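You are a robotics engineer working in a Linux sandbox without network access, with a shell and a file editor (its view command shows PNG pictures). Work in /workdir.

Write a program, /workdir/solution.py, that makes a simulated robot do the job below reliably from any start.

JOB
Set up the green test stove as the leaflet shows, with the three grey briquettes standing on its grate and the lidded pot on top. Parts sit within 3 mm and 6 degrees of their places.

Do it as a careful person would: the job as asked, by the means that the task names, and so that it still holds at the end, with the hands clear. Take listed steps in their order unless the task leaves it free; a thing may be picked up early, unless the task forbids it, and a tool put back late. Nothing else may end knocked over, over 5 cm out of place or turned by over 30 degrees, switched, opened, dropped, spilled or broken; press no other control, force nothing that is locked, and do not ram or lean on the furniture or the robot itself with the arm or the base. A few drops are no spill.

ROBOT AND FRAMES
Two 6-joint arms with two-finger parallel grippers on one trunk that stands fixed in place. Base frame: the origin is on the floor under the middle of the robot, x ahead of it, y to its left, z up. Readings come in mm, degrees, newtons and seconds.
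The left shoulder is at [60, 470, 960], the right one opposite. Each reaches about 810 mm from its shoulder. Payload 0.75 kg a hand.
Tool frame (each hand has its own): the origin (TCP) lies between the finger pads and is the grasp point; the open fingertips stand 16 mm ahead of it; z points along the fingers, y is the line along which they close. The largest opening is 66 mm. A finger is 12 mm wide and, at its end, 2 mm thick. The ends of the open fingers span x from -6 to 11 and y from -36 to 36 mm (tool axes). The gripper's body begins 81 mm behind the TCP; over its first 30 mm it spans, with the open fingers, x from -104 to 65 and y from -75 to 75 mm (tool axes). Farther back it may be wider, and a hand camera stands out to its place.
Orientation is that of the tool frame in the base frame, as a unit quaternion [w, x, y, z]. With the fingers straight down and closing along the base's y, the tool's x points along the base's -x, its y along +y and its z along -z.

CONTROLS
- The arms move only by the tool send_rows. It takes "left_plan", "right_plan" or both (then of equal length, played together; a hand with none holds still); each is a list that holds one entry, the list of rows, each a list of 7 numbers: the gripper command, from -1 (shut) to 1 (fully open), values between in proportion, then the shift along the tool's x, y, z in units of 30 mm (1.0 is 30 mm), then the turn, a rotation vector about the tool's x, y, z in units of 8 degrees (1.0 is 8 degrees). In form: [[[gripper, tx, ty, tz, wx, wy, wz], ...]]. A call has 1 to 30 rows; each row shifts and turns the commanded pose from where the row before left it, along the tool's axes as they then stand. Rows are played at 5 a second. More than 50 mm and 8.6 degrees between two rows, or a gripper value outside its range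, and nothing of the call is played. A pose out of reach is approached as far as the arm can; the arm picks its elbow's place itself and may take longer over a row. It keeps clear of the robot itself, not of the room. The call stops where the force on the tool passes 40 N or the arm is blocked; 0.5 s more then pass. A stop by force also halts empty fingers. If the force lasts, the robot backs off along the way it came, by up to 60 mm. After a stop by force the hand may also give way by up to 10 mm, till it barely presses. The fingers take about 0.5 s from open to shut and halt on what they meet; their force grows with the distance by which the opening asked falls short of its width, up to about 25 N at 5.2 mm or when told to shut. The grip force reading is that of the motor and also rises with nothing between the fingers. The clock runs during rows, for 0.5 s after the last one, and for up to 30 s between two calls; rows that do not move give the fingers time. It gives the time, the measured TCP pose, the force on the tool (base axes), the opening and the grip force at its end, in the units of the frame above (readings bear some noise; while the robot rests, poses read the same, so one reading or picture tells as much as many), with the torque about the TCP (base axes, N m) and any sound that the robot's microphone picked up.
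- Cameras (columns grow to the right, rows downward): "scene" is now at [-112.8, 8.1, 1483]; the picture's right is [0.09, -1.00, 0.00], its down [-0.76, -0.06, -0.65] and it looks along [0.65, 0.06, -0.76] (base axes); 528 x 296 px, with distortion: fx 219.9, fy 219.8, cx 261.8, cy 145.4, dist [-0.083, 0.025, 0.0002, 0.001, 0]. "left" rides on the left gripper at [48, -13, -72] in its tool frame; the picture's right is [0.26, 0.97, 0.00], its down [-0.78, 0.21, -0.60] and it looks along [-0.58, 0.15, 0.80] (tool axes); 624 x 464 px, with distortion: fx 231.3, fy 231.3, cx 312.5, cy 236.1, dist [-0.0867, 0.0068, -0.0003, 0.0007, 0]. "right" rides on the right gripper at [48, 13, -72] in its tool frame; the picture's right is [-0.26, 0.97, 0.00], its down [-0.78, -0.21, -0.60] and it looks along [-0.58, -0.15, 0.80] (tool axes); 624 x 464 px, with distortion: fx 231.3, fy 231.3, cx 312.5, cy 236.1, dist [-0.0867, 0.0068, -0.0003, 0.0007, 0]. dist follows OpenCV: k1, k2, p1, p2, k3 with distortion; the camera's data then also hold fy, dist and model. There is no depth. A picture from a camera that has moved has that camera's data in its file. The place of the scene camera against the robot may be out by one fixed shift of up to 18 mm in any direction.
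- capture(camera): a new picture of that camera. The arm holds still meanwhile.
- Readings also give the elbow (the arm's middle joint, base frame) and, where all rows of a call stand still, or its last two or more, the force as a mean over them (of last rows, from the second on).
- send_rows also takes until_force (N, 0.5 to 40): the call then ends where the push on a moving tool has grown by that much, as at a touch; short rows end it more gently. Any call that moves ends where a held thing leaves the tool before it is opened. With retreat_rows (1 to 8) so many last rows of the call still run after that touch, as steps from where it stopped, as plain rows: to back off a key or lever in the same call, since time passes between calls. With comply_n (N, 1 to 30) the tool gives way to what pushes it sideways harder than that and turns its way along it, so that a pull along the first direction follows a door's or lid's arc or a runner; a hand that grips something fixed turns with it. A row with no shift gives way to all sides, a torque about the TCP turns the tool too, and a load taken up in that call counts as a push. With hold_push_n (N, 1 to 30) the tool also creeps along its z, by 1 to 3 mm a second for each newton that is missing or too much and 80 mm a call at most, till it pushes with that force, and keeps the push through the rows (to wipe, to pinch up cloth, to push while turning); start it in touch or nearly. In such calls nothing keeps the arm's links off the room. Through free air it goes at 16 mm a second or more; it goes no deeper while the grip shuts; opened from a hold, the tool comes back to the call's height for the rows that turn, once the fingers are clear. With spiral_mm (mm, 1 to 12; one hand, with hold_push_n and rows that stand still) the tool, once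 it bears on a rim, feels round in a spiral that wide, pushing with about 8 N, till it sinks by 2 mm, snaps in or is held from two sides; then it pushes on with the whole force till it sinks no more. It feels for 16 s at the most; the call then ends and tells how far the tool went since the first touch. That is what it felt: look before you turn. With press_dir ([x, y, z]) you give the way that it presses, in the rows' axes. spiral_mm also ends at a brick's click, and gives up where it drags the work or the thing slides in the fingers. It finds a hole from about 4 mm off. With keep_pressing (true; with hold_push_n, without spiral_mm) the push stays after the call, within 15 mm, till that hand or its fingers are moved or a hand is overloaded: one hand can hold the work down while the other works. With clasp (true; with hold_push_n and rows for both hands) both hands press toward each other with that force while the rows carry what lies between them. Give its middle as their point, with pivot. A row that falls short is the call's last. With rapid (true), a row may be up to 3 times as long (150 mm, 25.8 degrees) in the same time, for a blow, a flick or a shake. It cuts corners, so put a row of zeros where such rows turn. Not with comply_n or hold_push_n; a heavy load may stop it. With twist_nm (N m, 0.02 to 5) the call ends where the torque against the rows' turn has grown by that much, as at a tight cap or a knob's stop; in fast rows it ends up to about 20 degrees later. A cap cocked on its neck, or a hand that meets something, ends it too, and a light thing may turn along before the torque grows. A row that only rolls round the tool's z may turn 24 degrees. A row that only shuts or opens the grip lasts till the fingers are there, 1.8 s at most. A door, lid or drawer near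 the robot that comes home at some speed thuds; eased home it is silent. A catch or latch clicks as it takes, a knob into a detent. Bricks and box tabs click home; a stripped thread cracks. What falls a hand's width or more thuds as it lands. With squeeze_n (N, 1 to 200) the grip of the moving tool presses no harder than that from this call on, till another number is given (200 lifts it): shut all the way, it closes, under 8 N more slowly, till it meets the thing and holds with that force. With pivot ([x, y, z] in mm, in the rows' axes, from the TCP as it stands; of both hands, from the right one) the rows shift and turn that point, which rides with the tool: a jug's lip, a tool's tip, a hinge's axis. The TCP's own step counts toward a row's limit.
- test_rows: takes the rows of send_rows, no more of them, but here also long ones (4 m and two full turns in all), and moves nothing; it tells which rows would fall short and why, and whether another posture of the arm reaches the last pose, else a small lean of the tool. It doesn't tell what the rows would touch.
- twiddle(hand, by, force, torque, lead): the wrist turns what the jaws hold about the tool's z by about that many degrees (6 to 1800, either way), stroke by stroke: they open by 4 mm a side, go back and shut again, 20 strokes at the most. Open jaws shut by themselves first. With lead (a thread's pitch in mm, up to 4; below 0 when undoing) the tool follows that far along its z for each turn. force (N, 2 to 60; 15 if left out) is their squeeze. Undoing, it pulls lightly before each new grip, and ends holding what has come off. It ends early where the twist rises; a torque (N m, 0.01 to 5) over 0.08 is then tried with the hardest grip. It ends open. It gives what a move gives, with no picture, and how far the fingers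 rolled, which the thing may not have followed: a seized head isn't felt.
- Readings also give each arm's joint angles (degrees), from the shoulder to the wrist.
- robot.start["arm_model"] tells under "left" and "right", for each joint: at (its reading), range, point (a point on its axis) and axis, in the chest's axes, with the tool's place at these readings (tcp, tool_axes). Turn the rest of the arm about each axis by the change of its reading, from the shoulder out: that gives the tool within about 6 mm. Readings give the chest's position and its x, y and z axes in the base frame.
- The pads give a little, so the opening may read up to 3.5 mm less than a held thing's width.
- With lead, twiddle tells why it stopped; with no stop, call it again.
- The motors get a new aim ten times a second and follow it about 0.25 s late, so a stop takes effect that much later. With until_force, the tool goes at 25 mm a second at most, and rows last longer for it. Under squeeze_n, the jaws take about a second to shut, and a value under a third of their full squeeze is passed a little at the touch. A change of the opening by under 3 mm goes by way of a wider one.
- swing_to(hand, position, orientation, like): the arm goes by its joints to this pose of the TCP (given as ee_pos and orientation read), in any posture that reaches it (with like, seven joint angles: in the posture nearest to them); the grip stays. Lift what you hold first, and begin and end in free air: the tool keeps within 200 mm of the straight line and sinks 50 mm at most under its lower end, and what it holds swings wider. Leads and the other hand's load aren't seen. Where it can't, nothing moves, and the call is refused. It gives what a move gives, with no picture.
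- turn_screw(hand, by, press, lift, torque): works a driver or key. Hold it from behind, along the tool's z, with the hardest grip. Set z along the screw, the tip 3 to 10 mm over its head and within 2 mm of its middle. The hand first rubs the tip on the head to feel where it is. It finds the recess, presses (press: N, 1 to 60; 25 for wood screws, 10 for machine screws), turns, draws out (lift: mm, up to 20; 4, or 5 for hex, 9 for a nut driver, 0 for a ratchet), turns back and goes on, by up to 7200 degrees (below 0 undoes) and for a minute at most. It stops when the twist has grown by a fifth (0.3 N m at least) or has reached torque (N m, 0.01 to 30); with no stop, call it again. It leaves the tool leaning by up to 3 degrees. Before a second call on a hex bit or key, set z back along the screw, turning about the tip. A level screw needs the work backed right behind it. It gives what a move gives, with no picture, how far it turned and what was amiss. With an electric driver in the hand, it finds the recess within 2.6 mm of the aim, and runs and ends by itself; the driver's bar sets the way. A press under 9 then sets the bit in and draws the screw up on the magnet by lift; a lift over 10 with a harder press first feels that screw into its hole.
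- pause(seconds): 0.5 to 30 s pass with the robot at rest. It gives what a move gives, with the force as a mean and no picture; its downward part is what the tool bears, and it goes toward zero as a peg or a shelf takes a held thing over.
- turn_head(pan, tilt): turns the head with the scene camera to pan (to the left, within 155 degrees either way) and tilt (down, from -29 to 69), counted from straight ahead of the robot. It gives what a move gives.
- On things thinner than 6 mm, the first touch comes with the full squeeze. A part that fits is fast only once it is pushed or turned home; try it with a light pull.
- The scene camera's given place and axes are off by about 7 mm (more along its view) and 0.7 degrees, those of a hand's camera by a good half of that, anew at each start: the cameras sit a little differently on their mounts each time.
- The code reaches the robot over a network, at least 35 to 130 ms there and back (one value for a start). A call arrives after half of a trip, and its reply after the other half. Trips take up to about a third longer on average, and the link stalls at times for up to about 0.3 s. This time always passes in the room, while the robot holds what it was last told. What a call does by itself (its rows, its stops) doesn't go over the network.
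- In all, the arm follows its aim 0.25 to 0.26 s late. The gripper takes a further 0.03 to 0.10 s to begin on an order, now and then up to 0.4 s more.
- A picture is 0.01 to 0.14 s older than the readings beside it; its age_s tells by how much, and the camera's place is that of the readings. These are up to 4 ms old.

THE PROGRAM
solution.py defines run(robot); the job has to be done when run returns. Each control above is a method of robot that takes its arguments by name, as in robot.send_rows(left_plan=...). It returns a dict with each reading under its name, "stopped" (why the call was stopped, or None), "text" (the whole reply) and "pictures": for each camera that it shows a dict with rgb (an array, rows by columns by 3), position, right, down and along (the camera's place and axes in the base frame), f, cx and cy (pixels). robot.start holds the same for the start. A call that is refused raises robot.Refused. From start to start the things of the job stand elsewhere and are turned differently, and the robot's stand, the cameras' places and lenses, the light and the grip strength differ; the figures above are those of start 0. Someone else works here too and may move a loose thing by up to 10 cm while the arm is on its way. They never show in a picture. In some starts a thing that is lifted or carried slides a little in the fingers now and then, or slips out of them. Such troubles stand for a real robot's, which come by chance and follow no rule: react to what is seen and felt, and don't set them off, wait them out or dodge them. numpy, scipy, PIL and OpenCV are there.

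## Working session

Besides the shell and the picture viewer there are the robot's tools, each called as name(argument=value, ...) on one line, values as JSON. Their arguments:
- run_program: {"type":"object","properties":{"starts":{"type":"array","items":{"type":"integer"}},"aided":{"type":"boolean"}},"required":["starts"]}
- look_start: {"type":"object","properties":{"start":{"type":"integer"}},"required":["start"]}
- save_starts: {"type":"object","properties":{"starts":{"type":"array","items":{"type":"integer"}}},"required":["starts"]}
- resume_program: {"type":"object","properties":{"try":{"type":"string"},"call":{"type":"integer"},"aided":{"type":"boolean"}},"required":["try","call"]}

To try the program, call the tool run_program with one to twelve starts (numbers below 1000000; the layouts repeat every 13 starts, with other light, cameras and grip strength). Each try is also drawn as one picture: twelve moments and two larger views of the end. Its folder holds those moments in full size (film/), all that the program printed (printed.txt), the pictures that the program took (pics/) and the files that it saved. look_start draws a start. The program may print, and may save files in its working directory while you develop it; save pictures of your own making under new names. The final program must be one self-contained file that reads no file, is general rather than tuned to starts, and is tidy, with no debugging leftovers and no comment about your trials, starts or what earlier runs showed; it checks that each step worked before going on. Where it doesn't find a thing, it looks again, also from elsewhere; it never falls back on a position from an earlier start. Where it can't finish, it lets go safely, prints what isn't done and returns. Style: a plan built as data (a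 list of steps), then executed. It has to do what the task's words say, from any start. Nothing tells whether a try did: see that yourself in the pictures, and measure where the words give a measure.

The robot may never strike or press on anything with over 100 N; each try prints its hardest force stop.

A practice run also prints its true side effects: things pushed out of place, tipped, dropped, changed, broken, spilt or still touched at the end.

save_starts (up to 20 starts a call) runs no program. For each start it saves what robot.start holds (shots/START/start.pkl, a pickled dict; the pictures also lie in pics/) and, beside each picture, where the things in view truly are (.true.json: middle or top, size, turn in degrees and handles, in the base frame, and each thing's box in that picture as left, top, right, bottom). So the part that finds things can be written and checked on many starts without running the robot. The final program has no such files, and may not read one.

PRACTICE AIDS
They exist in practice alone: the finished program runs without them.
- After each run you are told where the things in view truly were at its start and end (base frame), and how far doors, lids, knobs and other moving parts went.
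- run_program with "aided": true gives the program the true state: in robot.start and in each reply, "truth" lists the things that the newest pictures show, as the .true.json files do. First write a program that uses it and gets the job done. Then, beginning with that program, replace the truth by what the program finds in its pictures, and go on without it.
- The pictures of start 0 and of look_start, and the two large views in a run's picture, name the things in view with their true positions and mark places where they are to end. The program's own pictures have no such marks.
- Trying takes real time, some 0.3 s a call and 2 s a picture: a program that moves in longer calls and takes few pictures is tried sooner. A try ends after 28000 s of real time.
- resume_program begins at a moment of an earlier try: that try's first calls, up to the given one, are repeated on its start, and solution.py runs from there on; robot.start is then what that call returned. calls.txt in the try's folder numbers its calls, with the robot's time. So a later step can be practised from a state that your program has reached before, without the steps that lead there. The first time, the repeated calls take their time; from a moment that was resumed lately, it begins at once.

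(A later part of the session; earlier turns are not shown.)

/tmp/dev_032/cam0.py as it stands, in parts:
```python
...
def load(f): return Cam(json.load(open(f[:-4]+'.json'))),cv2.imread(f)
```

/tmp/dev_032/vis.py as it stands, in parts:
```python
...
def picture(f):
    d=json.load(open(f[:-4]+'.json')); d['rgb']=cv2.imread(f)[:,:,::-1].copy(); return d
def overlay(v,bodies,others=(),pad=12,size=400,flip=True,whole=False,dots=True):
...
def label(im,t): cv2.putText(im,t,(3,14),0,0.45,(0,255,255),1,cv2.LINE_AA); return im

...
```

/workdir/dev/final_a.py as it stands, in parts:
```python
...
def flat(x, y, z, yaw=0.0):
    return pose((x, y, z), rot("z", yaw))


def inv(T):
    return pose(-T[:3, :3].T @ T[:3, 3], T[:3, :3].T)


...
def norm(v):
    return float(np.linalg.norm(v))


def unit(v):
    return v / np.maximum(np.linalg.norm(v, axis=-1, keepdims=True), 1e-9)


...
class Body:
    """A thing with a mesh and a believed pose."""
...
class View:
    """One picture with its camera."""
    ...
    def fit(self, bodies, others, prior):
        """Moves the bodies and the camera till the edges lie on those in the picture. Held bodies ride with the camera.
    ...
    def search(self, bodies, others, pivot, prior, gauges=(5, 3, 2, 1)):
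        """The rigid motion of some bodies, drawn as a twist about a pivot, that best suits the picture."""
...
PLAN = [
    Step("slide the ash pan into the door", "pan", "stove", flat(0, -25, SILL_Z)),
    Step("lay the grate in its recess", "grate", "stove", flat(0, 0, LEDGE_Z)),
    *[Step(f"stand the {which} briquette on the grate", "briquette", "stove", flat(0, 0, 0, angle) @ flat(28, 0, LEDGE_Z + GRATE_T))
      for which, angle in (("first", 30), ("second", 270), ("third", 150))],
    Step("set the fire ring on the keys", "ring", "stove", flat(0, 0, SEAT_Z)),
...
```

```bash
cd /workdir && ls runs/041_start108 && cat runs/041_start108/printed.txt | head -40 && grep -n -i -B3 -A2 "stop" runs/041_start108/calls.txt | cut -c1-220 | head -80
```

```text
calls.txt
film
film.png
pics
printed.txt
solution.py
set the first pot rest in its notch: the way leads out of the left arm's reach
```

```bash
cd /workdir && cat dev/vis.py | head -60; ls runs/041_start105/pics | wc -l; head -5 runs/041_start105/calls.txt | cut -c1-250
```

```text
import sys,os,json,pickle,glob,time
D='/workdir/dev'
for f in sorted(glob.glob(D+'/p[1-9]_*.py')): exec(compile(open(f).read(),f,'exec'))
JOINT_SIGN = {'left': np.array([-1, 1, 1, -1, 1, -1]), 'right': np.ones(6)}
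np.set_printoptions(precision=2,suppress=True,linewidth=170)
def picture(f):
    d=json.load(open(f[:-4]+'.json')); d['rgb']=cv2.imread(f)[:,:,::-1].copy(); return d
def overlay(v,bodies,others=(),pad=12,size=400,flip=True,whole=False,dots=True):
    pts=[]
    for e in v.edges(bodies,others):
        if not len(e.points): continue
        m=v.measure(e,3); err=v.residuals(e,*m[:2])[0]
        pts+=[(uv,(0,255,0) if abs(r)<1 and w>0 else (0,255,255) if w>0 else (255,0,255)) for uv,r,w in zip(v.pixels(v.rays(apply(e.body.T,e.points))),err,m[2])]
    uv=np.array([p for p,_ in pts]) if pts and not whole else np.array([[0,0],v.rgb.shape[1::-1]])
    c=(uv.min(0)+uv.max(0))/2; s=size/((uv.max(0)-uv.min(0)).max()+2*pad)
    k=-s if flip else s
    M=np.array([[k,0,size/2-k*c[0]],[0,k,size/2-k*c[1]]])
    im=(255*(v.rgb[:,:,::-1]/255)**0.7); im[v.free<1]=im[v.free<1]*0.7+(50,20,0)
    im=cv2.warpAffine(im.astype(np.uint8),M,(size,size),flags=cv2.INTER_CUBIC)
    for p,col in pts*dots: cv2.circle(im,tuple(int(x) for x in np.round((M@np.r_[p,1])*16)),16,col,-1,cv2.LINE_AA,4)
    return im
def sheet(ims,cols,out='pics/m.png'):
    ims=list(ims)
    while len(ims)%cols: ims.append(np.zeros_like(ims[0]))
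    cv2.imwrite(out,np.vstack([np.hstack(ims[i:i+cols]) for i in range(0,len(ims),cols)]))
def label(im,t): cv2.putText(im,t,(3,14),0,0.45,(0,255,255),1,cv2.LINE_AA); return im

def qR(q): return Rotation.from_quat([q[1],q[2],q[3],q[0]]).as_matrix()
def jq(r,h): return np.array(r[h+'_joint angles'])[[0,1,3,4,5,6]]*JOINT_SIGN[h]
def rT(r,h): return pose(r[h+'_ee_pos'],qR(r[h+'_orientation']))
KIND={'silver ash pan':'pan','black grate':'grate','grey test briquette':'briquette','clay fire ring':'ring','black pot rest':'rest','silver test pot':'pot','silver pot lid':'lid','green stove body':'stove'}
KIND['stove leaflet']='leaflet'
def true_bodies(tr):
    tr={(t['name'],round(t['centre'][0]/20),round(t['centre'][1]/20)):t for t in tr}.values()
    return [Body(KIND[t['name']],flat(*t['centre'][:2],t['foot_top_z'][0],t['yaw']+(90 if 'leaf' in t['name'] else 0))) for t in tr if t['name'] in KIND]
class Fake:
    def __init__(s,start): s.start=start; s.next=None
    def capture(s,camera): return {'pictures':{camera:s.next}}
def survey_logs():
    for f in sorted(glob.glob('runs/01[13]_*/log.pkl')):
        LOG,st,sc,E=pickle.load(open(f,'rb')); yield f[5:-8],LOG,st,sc

_t=open(D+'/tail.py').read(); TAP={'r':None}
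exec(_t[_t.index('class Unpick'):_t.index('def freeze')]); exec(_t[_t.index('def thaw'):_t.index('def wrapm')])
class Run:
    def __init__(s,name):
        s.dir=glob.glob('/workdir/runs/%s*'%name)[0]; sn,s.saves=pickle.load(open(s.dir+'/log.pkl','rb')); s.snaps={x[0]:x for x in sn}; s.fake=Fake(None)
    def pic(s,n):
        fs=sorted(glob.glob(s.dir+'/pics/*.png'),key=lambda f:int(os.path.basename(f).split('_')[0])); f=fs[sorted(s.snaps).index(n)-len(s.snaps)]
        assert s.snaps[n][1] in f; return picture(f)
    def world(s,n,after=False):
        "world before (or after) look n, its eye; the fake robot is primed with the picture"
        TAP['r']=s.fake; W=thaw(s.snaps[n][3 if after else 2]); s.fake.next=s.pic(n)
        return W,{'scene':W.head,'left':W.arms[0],'right':W.arms[1]}[s.snaps[n][1]]
    def view(s,n):
        W,e=s.world(n,True); 
        if e is not W.head: e.checks=0
        return W,W.picture(e)
    def job(s,n): TAP['r']=s.fake; return thaw(s.saves[n])
332
1 0.8 s swing_to
2 7.5 s send_rows
3 10.7 s send_rows
4 11.5 s swing_to
5 18.1 s send_rows
```

```bash
cd /workdir && cat dev/p8_job.py
```

```text
# ---------------------------------------------------------------- the plan

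def swung(x, y, z, axis, degrees, pivot):
    """A shift, with a turn about a point of the part."""
    return pose(np.add(pivot, (x, y, z)), rot(axis, degrees)) @ pose(np.negative(pivot))


# The pan, the grate and the rests have about a millimetre of play. They go in askew with one edge leading, are brought
# to bear on that side, and are then straightened.
PAN_WAY = [swung(x, y, z, "z", yaw, (0, 69.5, 0)) for x, y, z, yaw in (
    (-3.5, -130, 80, 8), (-3.5, -130, 35, 8), (-3.5, -127, 4, 8), (-3.5, -115, 4, 8), (-3.5, -110.5, 4, 8), (3.5, -110, 3.5, 8),
    (3, -103, 3.3, 7), (1.5, -96, 3, 4.5), (0, -79, 2.5, 1), (0, -44, 2, 0), (0, -5, 0.5, 0), (0, 1.3, -0.5, 0))]
GRATE_WAY = [swung(0, y, z, "x", -roll, (0, 0, 0)) for y, z, roll in (
    (0, 70, 0), (-2, 35, 9), (-2, 22, 9), (-1.5, 16, 9), (4, 14, 9), (3.5, 8, 4), (2, 2, 0), (0.5, -3, 0))]
REST_WAY = [swung(0, y, z, "x", -roll, (0, 0, CROTCH_Z)) for y, z, roll in (
    (0, 60, 0), (-3, 28, 8), (-3, 11, 8), (-3, 3, 8), (5, 2.5, 8), (1, -5, 0))]

# A Way leads a part to its place. The part may lag by give mm as it goes in; further tries are shifted by multiples of dither.
# It is brought within centred mm before it is let go. If nothing guides it, it must then be measured within snug mm.
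Way = namedtuple("Way", "approach insertion give dither centred snug")
WAYS = {
    "pan": Way(PAN_WAY[:3], PAN_WAY[3:], 3.5, (0, 0, 1.8), 1.3, None),
    "grate": Way(GRATE_WAY[:2], GRATE_WAY[2:], 3.5, (1.2, 0, 0), 1.8, None),
    "briquette": Way(upward(80, 45, 14), upward(4, 0), 3.5, (0, 0, 0), 0.7, 1.7),
    "ring": Way(upward(80, 45, 15), upward(7, 1, -3.5), 3.5, (0.7, 0.7, 0), 2.5, None),
    "rest": Way(REST_WAY[:2], REST_WAY[2:], 9.0, (0.8, -1.2, 0), 1.1, None),
    "pot": Way(upward(45, 12), upward(4, 0), 3.5, (0, 0, 0), 0.7, 1.5),
    "lid": Way(upward(45, 16), upward(8, 3.5, 0.5), 3.5, (0.7, 0.7, 0), 0.7, 1.6),
}

Step = namedtuple("Step", "words kind base place")      # place is the part's pose on its base
PLAN = [
    Step("slide the ash pan into the door", "pan", "stove", flat(0, -25, SILL_Z)),
    Step("lay the grate in its recess", "grate", "stove", flat(0, 0, LEDGE_Z)),
    *[Step(f"stand the {which} briquette on the grate", "briquette", "stove", flat(0, 0, 0, angle) @ flat(28, 0, LEDGE_Z + GRATE_T))
      for which, angle in (("first", 30), ("second", 270), ("third", 150))],
    Step("set the fire ring on the keys", "ring", "stove", flat(0, 0, SEAT_Z)),
    *[Step(f"set the {which} pot rest in its notch", "rest", "ring", flat(0, 0, 0, angle) @ flat(RING_MID, 0, NOTCH_Z - CROTCH_Z))
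      for which, angle in zip(("first", "second", "third"), THIRDS)],
    Step("set the pot on the rests", "pot", "stove", flat(0, 0, SEAT_Z + NOTCH_Z - CROTCH_Z + REST_H)),
    Step("put the lid on the pot", "lid", "pot", flat(0, 0, POT_H - LIP_Z)),
]
STACK = ["grate", "briquette", "ring", "rest", "pot", "lid"]        # each of these covers those before it


# ---------------------------------------------------------------- carrying it out

PARK = {"left": pose((300, 560, 1130), pointing(20, 10)), "right": pose((300, -560, 1130), pointing(-20, 10))}
READY = {"left": pose((350, 250, 1110), pointing(-35, 15)), "right": pose((350, -250, 1110), pointing(35, 15))}
HEAD_AIMS = [(0, 50), (18, 42), (-18, 42), (0, 62)]
TABLE_AIMS = [(x, y, TABLE_Z) for x in (350, 550) for y in (-250, 220, 0)]
FAR_MM, FAR_DEGREES = 2.8, 4.0                  # a part that is shifted or turned by more than this is set anew
SHORT_MM = 3.5                                  # a part that stays this far short of its place is not home
ATTEMPTS, IMPASSES, SEARCHES = 24, 2, 2
DITHERS = (0, 1, -1, 0, 2)


def misfit(body, T):
    """How far a thing is from a pose, its symmetry aside: mm sideways, mm up, degrees."""
    local, period = inv(T) @ body.T, LOOKS[body.kind].period
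    return norm(local[:2, 3]), local[2, 3], max(tilt_of(local), abs(wrap(yaw_of(local), period)) if period else 0)


def seated(body, T):
    """A thing's pose, level and at the height of a place, and with the equivalent yaw that is nearest to that place's."""
    local, period = inv(T) @ body.T, LOOKS[body.kind].period
    return T @ flat(*local[:2, 3], 0, wrap(yaw_of(local), period) if period else 0)


class Job:
    def __init__(self, robot):
        self.robot, self.world = robot, World(robot)
        self.bare, self.footing = 0.0, None     # maps of the table's top
        self.attempts, self.impasses = Counter(), Counter()     # at each step
        self.settings = Counter()               # how often the part of each step was put in place
        self.in_vain = Counter()                # searches for each list of missing things

    # Getting about

    def travel(self, arm, T):
        for other in self.world.arms:
            if other is not arm:
                self.park(other)
        goal = arm.solve(T)
        if not np.isfinite(goal).all():
            raise Trouble(f"a pose is out of the {arm.side} arm's reach")
        arm.follow(route(arm, goal, self.world.things, arm.solve(READY[arm.side])))
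        arm.trail = [arm.q]

    def park(self, arm):
        goal = joints(arm.side, PARK[arm.side])
        if np.abs(goal - arm.q).max() > 5:
            arm.follow(route(arm, goal, self.world.things, arm.solve(READY[arm.side])))
            arm.trail = []

    def clear_view(self):
        """From the start pose, with nothing known yet: up, then out to the sides."""
        for arm in self.world.arms:
            high = arm.solve(raised(arm, arm.q, max(1.0, 1130 - arm.tool()[2, 3]), 0.1))
            arm.follow(np.r_[arm.arc(high), arm.arc(joints(arm.side, PARK[arm.side]), high)])

    # Looking

    def overview(self, pan, tilt):
        for arm in self.world.arms:
            self.park(arm)
        self.robot.turn_head(pan=pan, tilt=tilt)
        view = self.world.look(self.world.head)[0]
        self.world.census(view)
        self.bare = np.maximum(self.bare, self.world.bare(view))
        return view

    def glance(self, arm):
        """Looks with a hand's camera. Loose parts that are plainly gone are forgotten, and missing ones are sought."""
        view = self.world.look(arm)[0]
        gone = [b for b in self.world.things if self.world.lies_about(b) and view.plain(b) and b.match < ABSENT]
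        for body in gone:
            self.world.forget(body)
        self.world.census(view, ("stove", *GRIPS))
        return view, gone

    def inspect(self, target, distance, pitches=(0, 15, 30), headings=range(-180, 180, 15), arms=None):
        """Looks at a point with an empty hand's camera, from the easiest of some directions. Gives the picture, if any."""
        options = [(arm, pose(target, pointing(h, p)) @ pose((0.31 * d - 48, 0, 72 - 0.95 * d)), (d - distance) / 15)
                   for arm in arms or self.world.arms if not arm.load
                   for h, p, d in product(headings, pitches, (distance, distance + 50))]
        for cost, i in sorted((strain(arm.solve(T)) + extra, i) for i, (arm, T, extra) in enumerate(options)):
            arm, T, _ = options[i]
            if np.isinf(cost):
                break
            balls = arm_balls(arm, arm.solve(T), 66)
            if min([headroom(arm, balls)] + [room(balls, b.kind, b.T) for b in self.world.things if not b.held]) > 25:
                self.travel(arm, T)
                if arm.opening < 60:
                    arm.jaws(66)
                return self.glance(arm)[0]
        return None

    def seek(self, step):
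        """Looks with the head, then with the hands, from one place after another till nothing is missing."""
        world, wanted = self.world, self.world.missing()
        if any(b.kind == step.kind for b in world.vanished) and step.kind in wanted and world.of_kind(step.base):
            self.regain(world.add(step.kind, self.site(step).at(), PUT_DOWN))       # it may have fallen onto its place
        for aim in HEAD_AIMS:
            if world.missing():
                self.overview(*aim)
        for aim in TABLE_AIMS:
            if set(world.missing()) - {"leaflet"}:
                self.inspect(aim, 380)
        self.in_vain[wanted] += world.missing() == wanted

    def survey(self):
        """Finds the stove and the leaflet, and ties each hand's camera to the things."""
        self.clear_view()
        for aim in HEAD_AIMS:
            if {"stove", "leaflet"} & set(self.world.missing()):
                self.overview(*aim)
        for stove in self.world.of_kind("stove"):
            for arm in self.world.arms:
                self.inspect(stove.T[:3, 3] + (-40, math.copysign(130, SHOULDER[arm.side][1]), 0), 400, (15, 30), arms=[arm])

    def orient(self, body):
        """Looks from near by at a nearly round thing till its yaw is sure, and from the side at a part that may have fallen over."""
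        for side in (None, 0, -45, 45, -90, 90):
            if not body.sure:
                self.inspect(apply(body.T, (0, 0, 50)), 210, (20, 35), range(-60, 61, 15) if side is None else [side])
        if not body.measured and self.world.lies_about(body):
            body.measured, across = True, math.degrees(math.atan2(body.T[1, 1], body.T[0, 1]))
            view = self.inspect(apply(body.T, (0, 0, 20)), 180, (20, 35), [across + a + b for a in (0, 180) for b in (-25, 0, 25)])
            if body not in self.world.things:
                raise Trouble(f"the {body.kind} is not where it was")
            if view:
                self.world.reconsider(view, body)

    def confirm(self, arm, *bodies):
        """Looks with an arm's camera, and gives up the move unless these things are about where they should be."""
        gone = self.glance(arm)[1]
        for body in bodies:
            if not body.held and body not in gone:
                group = [body] if self.world.lies_about(body) else [body, *self.world.assembly()]
                shared = np.average([b.match for b in group], weights=[b.seen + 1e-3 for b in group])
                body.lost = body.seen > 40 and (body.match < ABSENT or max(body.match, shared) < 0.48)
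        for body in gone + [b for b in bodies if b.lost]:
            raise Trouble(f"the {body.kind} is not where it was")

    def regain(self, body):
        """Looks again, from near by, for a thing that was not seen where it should be."""
        world = self.world
        if body.kind == "stove":
            world.relocate(world.head, self.overview(*HEAD_AIMS[0]))
            self.inspect(apply(body.T, (0, 0, 50)), 260)
            body.lost = body.match < 0.45
            if body.lost:
                raise Trouble("the stove was not found again")
            return
        body.lost = False
        if world.lies_about(body):
            world.forget(body)
            self.inspect(np.r_[body.T[:2, 3], TABLE_Z], 280)
            return
        if self.presence(body) < (ABSENT if body.step else PRESENT):
            world.forget(body)
        elif body.step and not self.sits(body):
            body.step = None

    def presence(self, body):
        """Fits a part that is on the stove in pictures from several heights, till one shows it well. Gives how well the best did."""
        world, home, found = self.world, body.T, []
        for pitches in ((10, 20), (35, 45), (0,)):
            body.T = home
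            world.reset(body, PUT_DOWN)
            view = self.inspect(apply(home, (0, 0, 30)), 190, pitches)
            for T in [body.T, *(home @ stance for stance in WEDGED.get(body.kind, []))] if view else ():
                body.T = T
                world.refit(view, body, T, ASTRAY)
                edge = view.own_edges(body, world.things)
                found += [(view.share(edge), body.T)] * (len(edge.points) > 20)
            share, body.T = max(found, key=lambda entry: entry[0], default=(ABSENT, home))
            if share > PRESENT:
                break
        return share

    # Handling

    def pick(self, move):
        arm, thing, grip, site = move.arm, move.thing, move.grip, move.site
        planned = thing.T @ move.turn @ grip.T

        def aim(height):
            T = thing.T @ move.turn @ grip.T
            if norm(gap(planned, T)[:3]) > 12 or norm(gap(planned, T)[3:]) > 10:
                raise Trouble(f"the {thing.kind} lies otherwise than planned for")
            return shifted(T, (0, 0, height))

        if site.step and thing.kind == "pan":       # in hand, the pan hides the door
            self.inspect(apply(site.base.T, (0, -75, 20)), 190, (20, 30), [yaw_of(site.base.T) + 90], [arm])
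        self.travel(arm, aim(85))
        arm.jaws(grip.opening)
        self.confirm(arm, thing)
        arm.follow(arm.line(aim(38)))
        self.confirm(arm, thing)
        arm.settle(aim(38), 2.0)
        arm.trail.append(arm.q)
        arm.follow(arm.line(aim(0), 10), False)
        if arm.tool()[2, 3] > aim(0)[2, 3] + 5:
            thing.lost = True
            raise Trouble(f"the fingers met something on their way round the {thing.kind}")
        arm.settle(aim(0), 0.9, tries=3)
        arm.jaws(0)
        if not max(grip.width - 4.5, 0.25) < arm.opening < grip.width + 3:
            thing.lost = True
            raise Trouble(f"the jaws shut to {arm.opening:.1f} mm on the {thing.kind}")
        across = arm.tool()[:3, 1]
        thing.T = shifted(thing.T, across * (across @ gap(aim(0), arm.tool())[:3]))
        self.world.loosen_about(thing, pose(arm.tool()[:3, 3]), PINCHED)
        self.world.look(arm)
        arm.load, arm.width = thing, arm.opening
        arm.hold = arm.first_hold = inv(arm.camera()) @ thing.T
        arm.jarred, arm.awkward, thing.held = False, False, True
        self.lift(arm)

    def lift(self, arm):
        """Takes the load up; a pan that is in the door comes out the way it goes in."""
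        stoves, stood, arm.trail = self.world.of_kind("stove"), arm.load.T, []
        if arm.load.kind == "pan" and stoves and norm(gap(stoves[0].T, arm.load.T)[:3]) < 100:
            arm.trail = list(arm.solve(self.site(PLAN[0]).at(np.array(PAN_WAY[:-2])) @ inv(arm.grasp())))
            arm.back_out()
        else:
            low, top = (shifted(arm.tool(), (0, 0, height)) for height in (25, 85))
            try:
                arm.follow(np.r_[arm.line(low, 8), arm.line(top, start=low)])
            except Stopped:
                if arm.tool()[2, 3] < low[2, 3] - 19:       # it is too heavy at this reach, and is left where it stands
                    self.release(arm, Site(stood))
                    arm.trail, arm.mishaps = [arm.solve(top)], arm.mishaps + 4 * [arm.q]
                raise
        self.glance(arm)

    def put(self, arm, site):
        thing, way, (cost, turn) = arm.load, site.way, held_turn(arm, site, self.world.things)
        if np.isinf(cost):
            raise Trouble(f"the {thing.kind} cannot be put there as it is held")
        watched = [thing, site.base] if site.step else []

        def aim(stop, shift=(0, 0, 0)):
            return site.at(pose(shift) @ stop) @ turn @ inv(arm.grasp())

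        self.travel(arm, aim(way.approach[0]))
        self.confirm(arm, *watched)
        for stop in way.approach[1:-1]:
            arm.follow(arm.line(aim(stop), 14))
            self.confirm(arm, *watched)
            arm.trail.append(arm.q)
        entry = len(arm.trail)
        for multiple in DITHERS:
            shift = np.multiply(multiple, way.dither)
            arm.settle(aim(way.approach[-1], shift), 2.0)
            self.confirm(arm, *watched)
            arm.settle(aim(way.approach[-1], shift), 0.7, arm.grasp()[:3, 3])
            home = self.insert(arm, site, [aim(stop, shift) for stop in (way.approach[-1], *way.insertion)])
            if not site.step or home and misfit(thing, site.at())[0] < FAR_MM + 0.5:
                break
            arm.jarred = True
            arm.back_out(entry)
        else:
            arm.awkward = site.base.lost = True
            raise Trouble(f"the {thing.kind} does not go in")
        for spent in range(8):
            sideways, up, _ = misfit(thing, site.at())
            if not site.step or sideways < way.centred + 0.1 * spent and up < 2.5:
                break
            arm.follow(arm.solve(aim(flat(0, 0, 0.5)))[None], False)
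            self.world.look(arm)
        self.release(arm, site)
        arm.follow(arm.line(shifted(arm.tool(), (0, 0, 60))))
        self.review(arm, thing, site)

    def insert(self, arm, site, poses):
        """Leads the load from one pose of the tool through some more, stopping where it lags. Tells whether it got home."""
        onward = unit(site.at()[:3, 3] - site.at(site.way.approach[-1])[:3, 3])

        def short_of(T):
            return (T[:3, 3] - (arm.tool() @ arm.grasp())[:3, 3]) @ onward

        if site.step:
            self.world.jolt(self.world.assembly(), 0.3, 0.3)
        for last, T in zip(poses, poses[1:]):
            arm.trail.append(arm.q)
            try:
                arm.lead(arm.solve(last), arm.line(T, 6, last))
                hindered = min(short_of(T @ arm.grasp()), short_of(site.at())) > site.way.give
            except Stopped:
                hindered = True
            if hindered:
                break
        if short_of(site.at()) > SHORT_MM + 1.5:
            self.world.jolt(self.world.assembly(), 1.5, 1.5)
            return False
        self.world.look(arm)
        return short_of(site.at()) < SHORT_MM

    def release(self, arm, site):
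        self.world.carry()
        thing, arm.load, arm.trail = arm.load, None, []
        thing.T, thing.held, thing.lost, thing.step = seated(thing, site.at()), False, False, site.step
        thing.measured = not site.way.snug
        self.settings[site.step and site.step.words] += 1
        self.world.reset(thing, PUT_DOWN)
        arm.jaws(arm.opening + LET_GO)

    def review(self, arm, thing, site):
        """Looks at what was put down, and at the parts that it may have shifted. What seems amiss is to be looked at again."""
        parts = [b for b in self.world.things if b is thing or b.step and site.step and b.kind in (thing.kind, site.step.base)]
        for body in parts:
            self.world.loosen(body, (0.5, 0.5, 0, 0, 0, 0.5))
        view = self.glance(arm)[0]
        for body in parts:
            if body.step and (body is thing or view.plain(body)):
                home = body.T
                self.world.refit(view, body, home, ASTRAY)
                body.lost = body.match < ABSENT or not self.sits(body)
                body.T = home

    def measure(self, thing):
        """Looks at a part that nothing guides from two sides. If it is off, or its like or its base, that is to be set anew."""
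        parts = [b for b in self.world.things if b.step and WAYS[b.kind].snug and b.kind in (thing.kind, thing.step.base)]
        for body in parts:
            self.world.loosen(body, (0.7, 0.7, 0, 0, 0, 0))
        thing.measured, inside = True, thing.kind == "briquette"
        target = apply(self.world.assembly()[0].T, (0, 0, 85 if inside else 165))
        for arm in sorted(self.world.arms, key=lambda arm: not arm.trail):
            self.inspect(target, *((200, (0, 10, 20)) if inside else (240, (30, 40))), arms=[arm])
        for body in parts:
            if not self.sits(body, WAYS[body.kind].snug + (0 if body is thing else 0.8)):
                body.step = None

    # Working through the plan

    def site(self, step):
        base, place = self.world.of_kind(step.base)[0], step.place
        if step.kind == "lid":                      # its play makes up for half of what the pot is off
            place = flat(*(inv(base.T) @ self.world.assembly()[0].T)[:2, 3] / 2, 0) @ place
        return Site(place, base, step)

    def planner(self):
        if self.footing is None:
            self.footing = self.world.footing()
        return Planner(self.world.arms, self.world.things, np.minimum(self.bare, self.footing))

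    def sits(self, body, within=FAR_MM):
        """Whether a part is at its place. The more often it has been set, the less is asked."""
        if not self.world.of_kind(body.step.base):
            return False
        sideways, up, degrees = misfit(body, self.site(body.step).at())
        within += 0.35 * np.clip(self.settings[body.step.words] - 1, 0, 3)
        return sideways < within and abs(up) < SHORT_MM and degrees < FAR_DEGREES

    def undone(self, plan):
        return [step for step in plan if not any(b.step is step and b.measured and not b.lost for b in self.world.things)]

    def exposed(self, thing):
        """The uppermost parts on the stove that a thing may have upset in falling."""
        placed = [b for b in self.world.things if b.step and b.kind in STACK]
        top = max([b.kind for b in placed], key=STACK.index, default=None)
        return [b for b in placed if b.kind == top and top not in ("grate", "ring") and norm(b.T[:2, 3] - thing.T[:2, 3]) < 120]

    def recover(self, step):
        """After trouble: notes what was dropped, opens empty jaws, backs the hands out and looks for what is lost."""
        world = self.world
        for arm in world.arms:
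            if arm.dropped:
                world.carry()
                thing, arm.load, arm.dropped = arm.load, None, False
                landing = self.site(step).at() if thing.kind == step.kind and world.of_kind(step.base) else np.eye(4)
                thing.T = seated(thing, landing if misfit(thing, landing)[0] < 30 else flat(0, 0, TABLE_Z))
                thing.held, thing.lost = False, True
                for body in self.exposed(thing):
                    body.lost = True
            if not arm.load and arm.grip == -1:
                arm.jaws(arm.opening + 2 * LET_GO)
            arm.back_out()
        for body in sorted(world.things, key=lambda b: b.kind != "stove"):
            if body.lost and not body.held and body in world.things:
                self.regain(body)

    def advance(self, step):
        """One move toward getting a step done."""
        world = self.world
        if world.missing() and self.in_vain[world.missing()] < SEARCHES:
            self.seek(step)
        for body in world.things:
            if body.step is step:
                return self.measure(body) if not body.measured else None
        candidates = [b for b in world.of_kind(step.kind) if not b.step]
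        if not candidates or not world.of_kind(step.base):
            raise Impasse("not found: " + ", ".join(world.missing()))
        planner = self.planner()
        for arm in world.arms:
            if arm.load:
                fit = arm.load in candidates and not (arm.load.lost or arm.awkward)
                fit, arm.awkward = fit and np.isfinite(held_turn(arm, self.site(step), world.things)[0]), False
                return self.put(arm, self.site(step) if fit else planner.set_down(arm))
        above = STACK[STACK.index(step.kind) + 1:] if step.kind in STACK else []
        covers = [b for kind in above for b in world.of_kind(kind) if not world.lies_about(b)]
        if covers:
            covers[-1].step = None
            move = planner.aside(covers[-1])
        else:
            for body in candidates + world.of_kind(step.base):
                self.orient(body)
            move = planner.next_move(candidates, self.site(step))
        self.pick(move)
        self.put(move.arm, move.site)

    def execute(self, plan):
        """Takes the first step that is not done, again and again."""
        while self.undone(plan):
            step = self.undone(plan)[0]
            self.attempts[step.words] += 1
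            if self.attempts[step.words] > ATTEMPTS:
                raise Trouble("could not " + step.words)
            for arm in self.world.arms if self.attempts[step.words] == 1 else ():
                arm.mishaps = []
            try:
                self.recover(step)
                if next(iter(self.undone(plan)), None) is step:
                    self.advance(step)
            except Impasse as impasse:
                self.impasses[step.words] += 1
                if self.impasses[step.words] > IMPASSES:
                    raise
                print(f"{step.words}: {impasse}")
                for body in self.world.of_kind(step.kind):
                    body.lost |= self.world.lies_about(body)
                for arm in self.world.arms:
                    arm.mishaps = []
            except Trouble as trouble:
                print(f"{step.words}: {trouble}")
                for arm in self.world.arms:
                    arm.mishaps.append(arm.q)

    def withdraw(self):
        """Puts down what the arms still hold, and takes the hands away."""
        for arm in sorted(self.world.arms, key=lambda arm: not arm.load):
            arm.back_out()
            if arm.load and not arm.dropped:
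                self.put(arm, self.planner().set_down(arm))
            arm.load = None
            self.park(arm)


def run(robot):
    job = Job(robot)
    for stage, tries in ((job.survey, 2), (lambda: job.execute(PLAN), 1), (job.withdraw, 4)):
        for _ in range(tries):
            try:
                stage()
                break
            except (Trouble, robot.Refused) as trouble:
                print(trouble)
    for step in job.undone(PLAN):
        print("not done:", step.words)
```

```bash
cd /workdir && ls runs/041_start105/pics | head -8; ls runs/041_start108/film; wc -l runs/041_start108/calls.txt; cat runs/041_start105/pics/$(ls runs/041_start105/pics | grep json | sed -n 20p)
```

```text
000_left.json
000_left.png
000_right.json
000_right.png
000_scene.json
000_scene.png
009_scene.json
009_scene.png
00_0s.png
01_55s.png
02_104s.png
03_151s.png
04_217s.png
05_313s.png
06_438s.png
07_611s.png
08_845s.png
09_987s.png
10_1153s.png
11_1281s.png
651 runs/041_start108/calls.txt
{"position": [311.3, -335.3, 831.2], "right": [-0.8726, 0.4713, 0.1279], "down": [0.381, 0.4932, 0.782], "along": [0.3055, 0.7312, -0.61], "f": 231.3, "cx": 312.5, "cy": 236.1, "fy": 231.3, "dist": [-0.0867, 0.0068, -0.0003, 0.0007, 0], "model": "radial", "age_s": 0.047}
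```

```bash
cd /workdir && cat > dev/v2.py <<'EOF'
# all three briquettes of an unaided try, measured against the stove in the last pictures that show them all
exec(open('dev/vis.py').read())
SX={3:(400,100),4:(500,50),6:(400,150),8:(500,150),11:(400,50),12:(500,100)}
def one(d):
    n=int(d.split('start')[1]); S=flat(*SX.get(n%13,(450,100)),750,-45)
    fs=sorted([f for f in glob.glob(d+'/pics/*.png') if 'scene' not in f],key=lambda f:-int(os.path.basename(f).split('_')[0]))
    out,im,used=[],None,[]
    for f in fs[:130]:
        p=json.load(open(f[:-4]+'.json')); c,a=np.array(p['position']),np.array(p['along'])
        to=S[:3,3]+(0,0,100)-c
        if norm(c[:2]-S[:2,3])>190 or not 930<c[2]<1150 or unit(to)@a<0.8 or -unit(to)[2]<0.7: continue
        for with_ring in (True,False):
            v=View(picture(f))
            st,ring=Body('stove',S),Body('ring',S@PLAN[5].place); br=[Body('briquette',S@p.place) for p in PLAN[2:5]]
            ref=[st,ring] if with_ring else [st]
            B=[*ref,Body('grate',S@PLAN[1].place),*br]
            v.T=inv(v.search(ref if with_ring else [st,*br],B,v.T,np.diag(np.square([12,12,8,3,3,3]))))@v.T
            tight=[.1]*3+[.05]*3
            v.fit(ref,B,np.diag(np.square(tight*len(ref)+[8,8,8,2,2,2])))
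            if ref[-1].match<0.6: continue
            v.fit([*ref,*br],B,np.diag(np.square(tight*len(ref)+[2.5,2.5,.3,.3,.3,.1]*3+[2,2,2,.5,.5,.5])))
            if br[0].match>0.55 and br[0].seen>50 and ref[-1].match>0.6 and min(b.match for b in br)>0.4:
                out.append([(b.T-S@p.place)[:2,3] for b,p in zip(br,PLAN[2:5])]); used.append(os.path.basename(f)[:-4]+('+ring' if with_ring else ''))
                if im is None: im=label(overlay(v,ref,B,pad=10,size=250,dots=False),str(n))
                break
        if len(out)==4: break
    if out:
        m=np.mean(out,0); print(n,'mm off:',norm(m,axis=1).round(1),'first',m[0].round(1),'spread',np.std(out,0)[0].round(1),used,flush=True)
        cv2.imwrite('/tmp/w_%d.png'%n,im)
    else: print(n,'no picture',flush=True)
for d in sys.argv[1:]: one(d)
EOF
export OMP_NUM_THREADS=1
(timeout 560 python3 dev/v2.py runs/041_start{104,105,106,107,108,109} > /tmp/va.txt 2>&1 &
timeout 560 python3 dev/v2.py runs/041_start{110,111,112,113,115,116} > /tmp/vb.txt 2>&1; wait); cat /tmp/va.txt /tmp/vb.txt
```

```text
Traceback (most recent call last):
  File "/workdir/dev/v2.py", line 31, in <module>
    for d in sys.argv[1:]: one(d)
                           ~~~^^^
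  File "/workdir/dev/v2.py", line 28, in one
    m=np.mean(out,0); print(n,'mm off:',norm(m,axis=1).round(1),'first',m[0].round(1),'spread',np.std(out,0)[0].round(1),used,flush=True)
                                        ~~~~^^^^^^^^^^
TypeError: norm() got an unexpected keyword argument 'axis'
Traceback (most recent call last):
  File "/workdir/dev/v2.py", line 31, in <module>
    for d in sys.argv[1:]: one(d)
                           ~~~^^^
  File "/workdir/dev/v2.py", line 28, in one
    m=np.mean(out,0); print(n,'mm off:',norm(m,axis=1).round(1),'first',m[0].round(1),'spread',np.std(out,0)[0].round(1),used,flush=True)
                                        ~~~~^^^^^^^^^^
TypeError: norm() got an unexpected keyword argument 'axis'
```

```bash
cd /workdir && sed -i 's/norm(m,axis=1)/np.linalg.norm(m,axis=1)/' dev/v2.py && export OMP_NUM_THREADS=1
(timeout 560 python3 dev/v2.py runs/041_start{104,105,106,107,108,109} > /tmp/va.txt 2>&1 &
timeout 560 python3 dev/v2.py runs/041_start{110,111,112,113,115,116} > /tmp/vb.txt 2>&1; wait); cat /tmp/va.txt /tmp/vb.txt
```

```text
104 mm off: [1.  0.1 0.7] first [-1.  -0.4] spread [0.2 0.6] ['367_right', '362_left', '312_left']
105 mm off: [1.3 0.2 1.4] first [-1.2 -0.2] spread [0.4 0.9] ['419_left+ring', '356_right', '349_left', '345_left']
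106 mm off: [0.4 0.8 0.8] first [ 0.3 -0.3] spread [0.1 0.5] ['351_right', '345_left', '340_left', '270_left']
107 mm off: [1.2 1.1 1.3] first [ 0.2 -1.1] spread [0.1 0.6] ['345_right', '338_left', '334_left', '255_left']
108 mm off: [0.9 1.2 0.5] first [-0.8  0.3] spread [0.  0.8] ['292_right', '287_left', '283_left']
109 mm off: [0.2 0.3 1.5] first [ 0.2 -0.2] spread [0.2 0.7] ['455_right', '450_left', '418_left', '410_right']
110 mm off: [0.6 2.1 0.9] first [0.4 0.5] spread [0.2 0.8] ['322_right', '315_left', '311_left', '234_left']
111 mm off: [1.1 1.2 1. ] first [-1.   0.5] spread [0.2 0.7] ['320_right', '314_left', '309_left', '238_left']
112 mm off: [0.8 0.3 1.6] first [-0.8 -0.2] spread [0.1 0.9] ['440_left', '436_left', '410_left', '408_left']
113 mm off: [0.8 1.1 1.2] first [-0.6 -0.5] spread [0.3 0.6] ['372_right', '366_left', '362_left', '354_left']
115 mm off: [0.7 1.  0.6] first [-0.7 -0.1] spread [0.1 0.4] ['295_right', '287_left', '283_left']
116 mm off: [1.2 0.6 0.5] first [-0.3  1.2] spread [0.1 0.2] ['382_left', '378_left', '309_left', '277_left']
```

```bash
cd /workdir && python3 - <<'EOF'
import cv2,numpy as np,glob
ims=[cv2.imread(f) for f in sorted(glob.glob('/tmp/w_*.png'))]
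cv2.imwrite('pics/m.png',np.vstack([np.hstack(ims[i:i+4]) for i in range(0,12,4)]))
EOF
```

```text
(no output)
```

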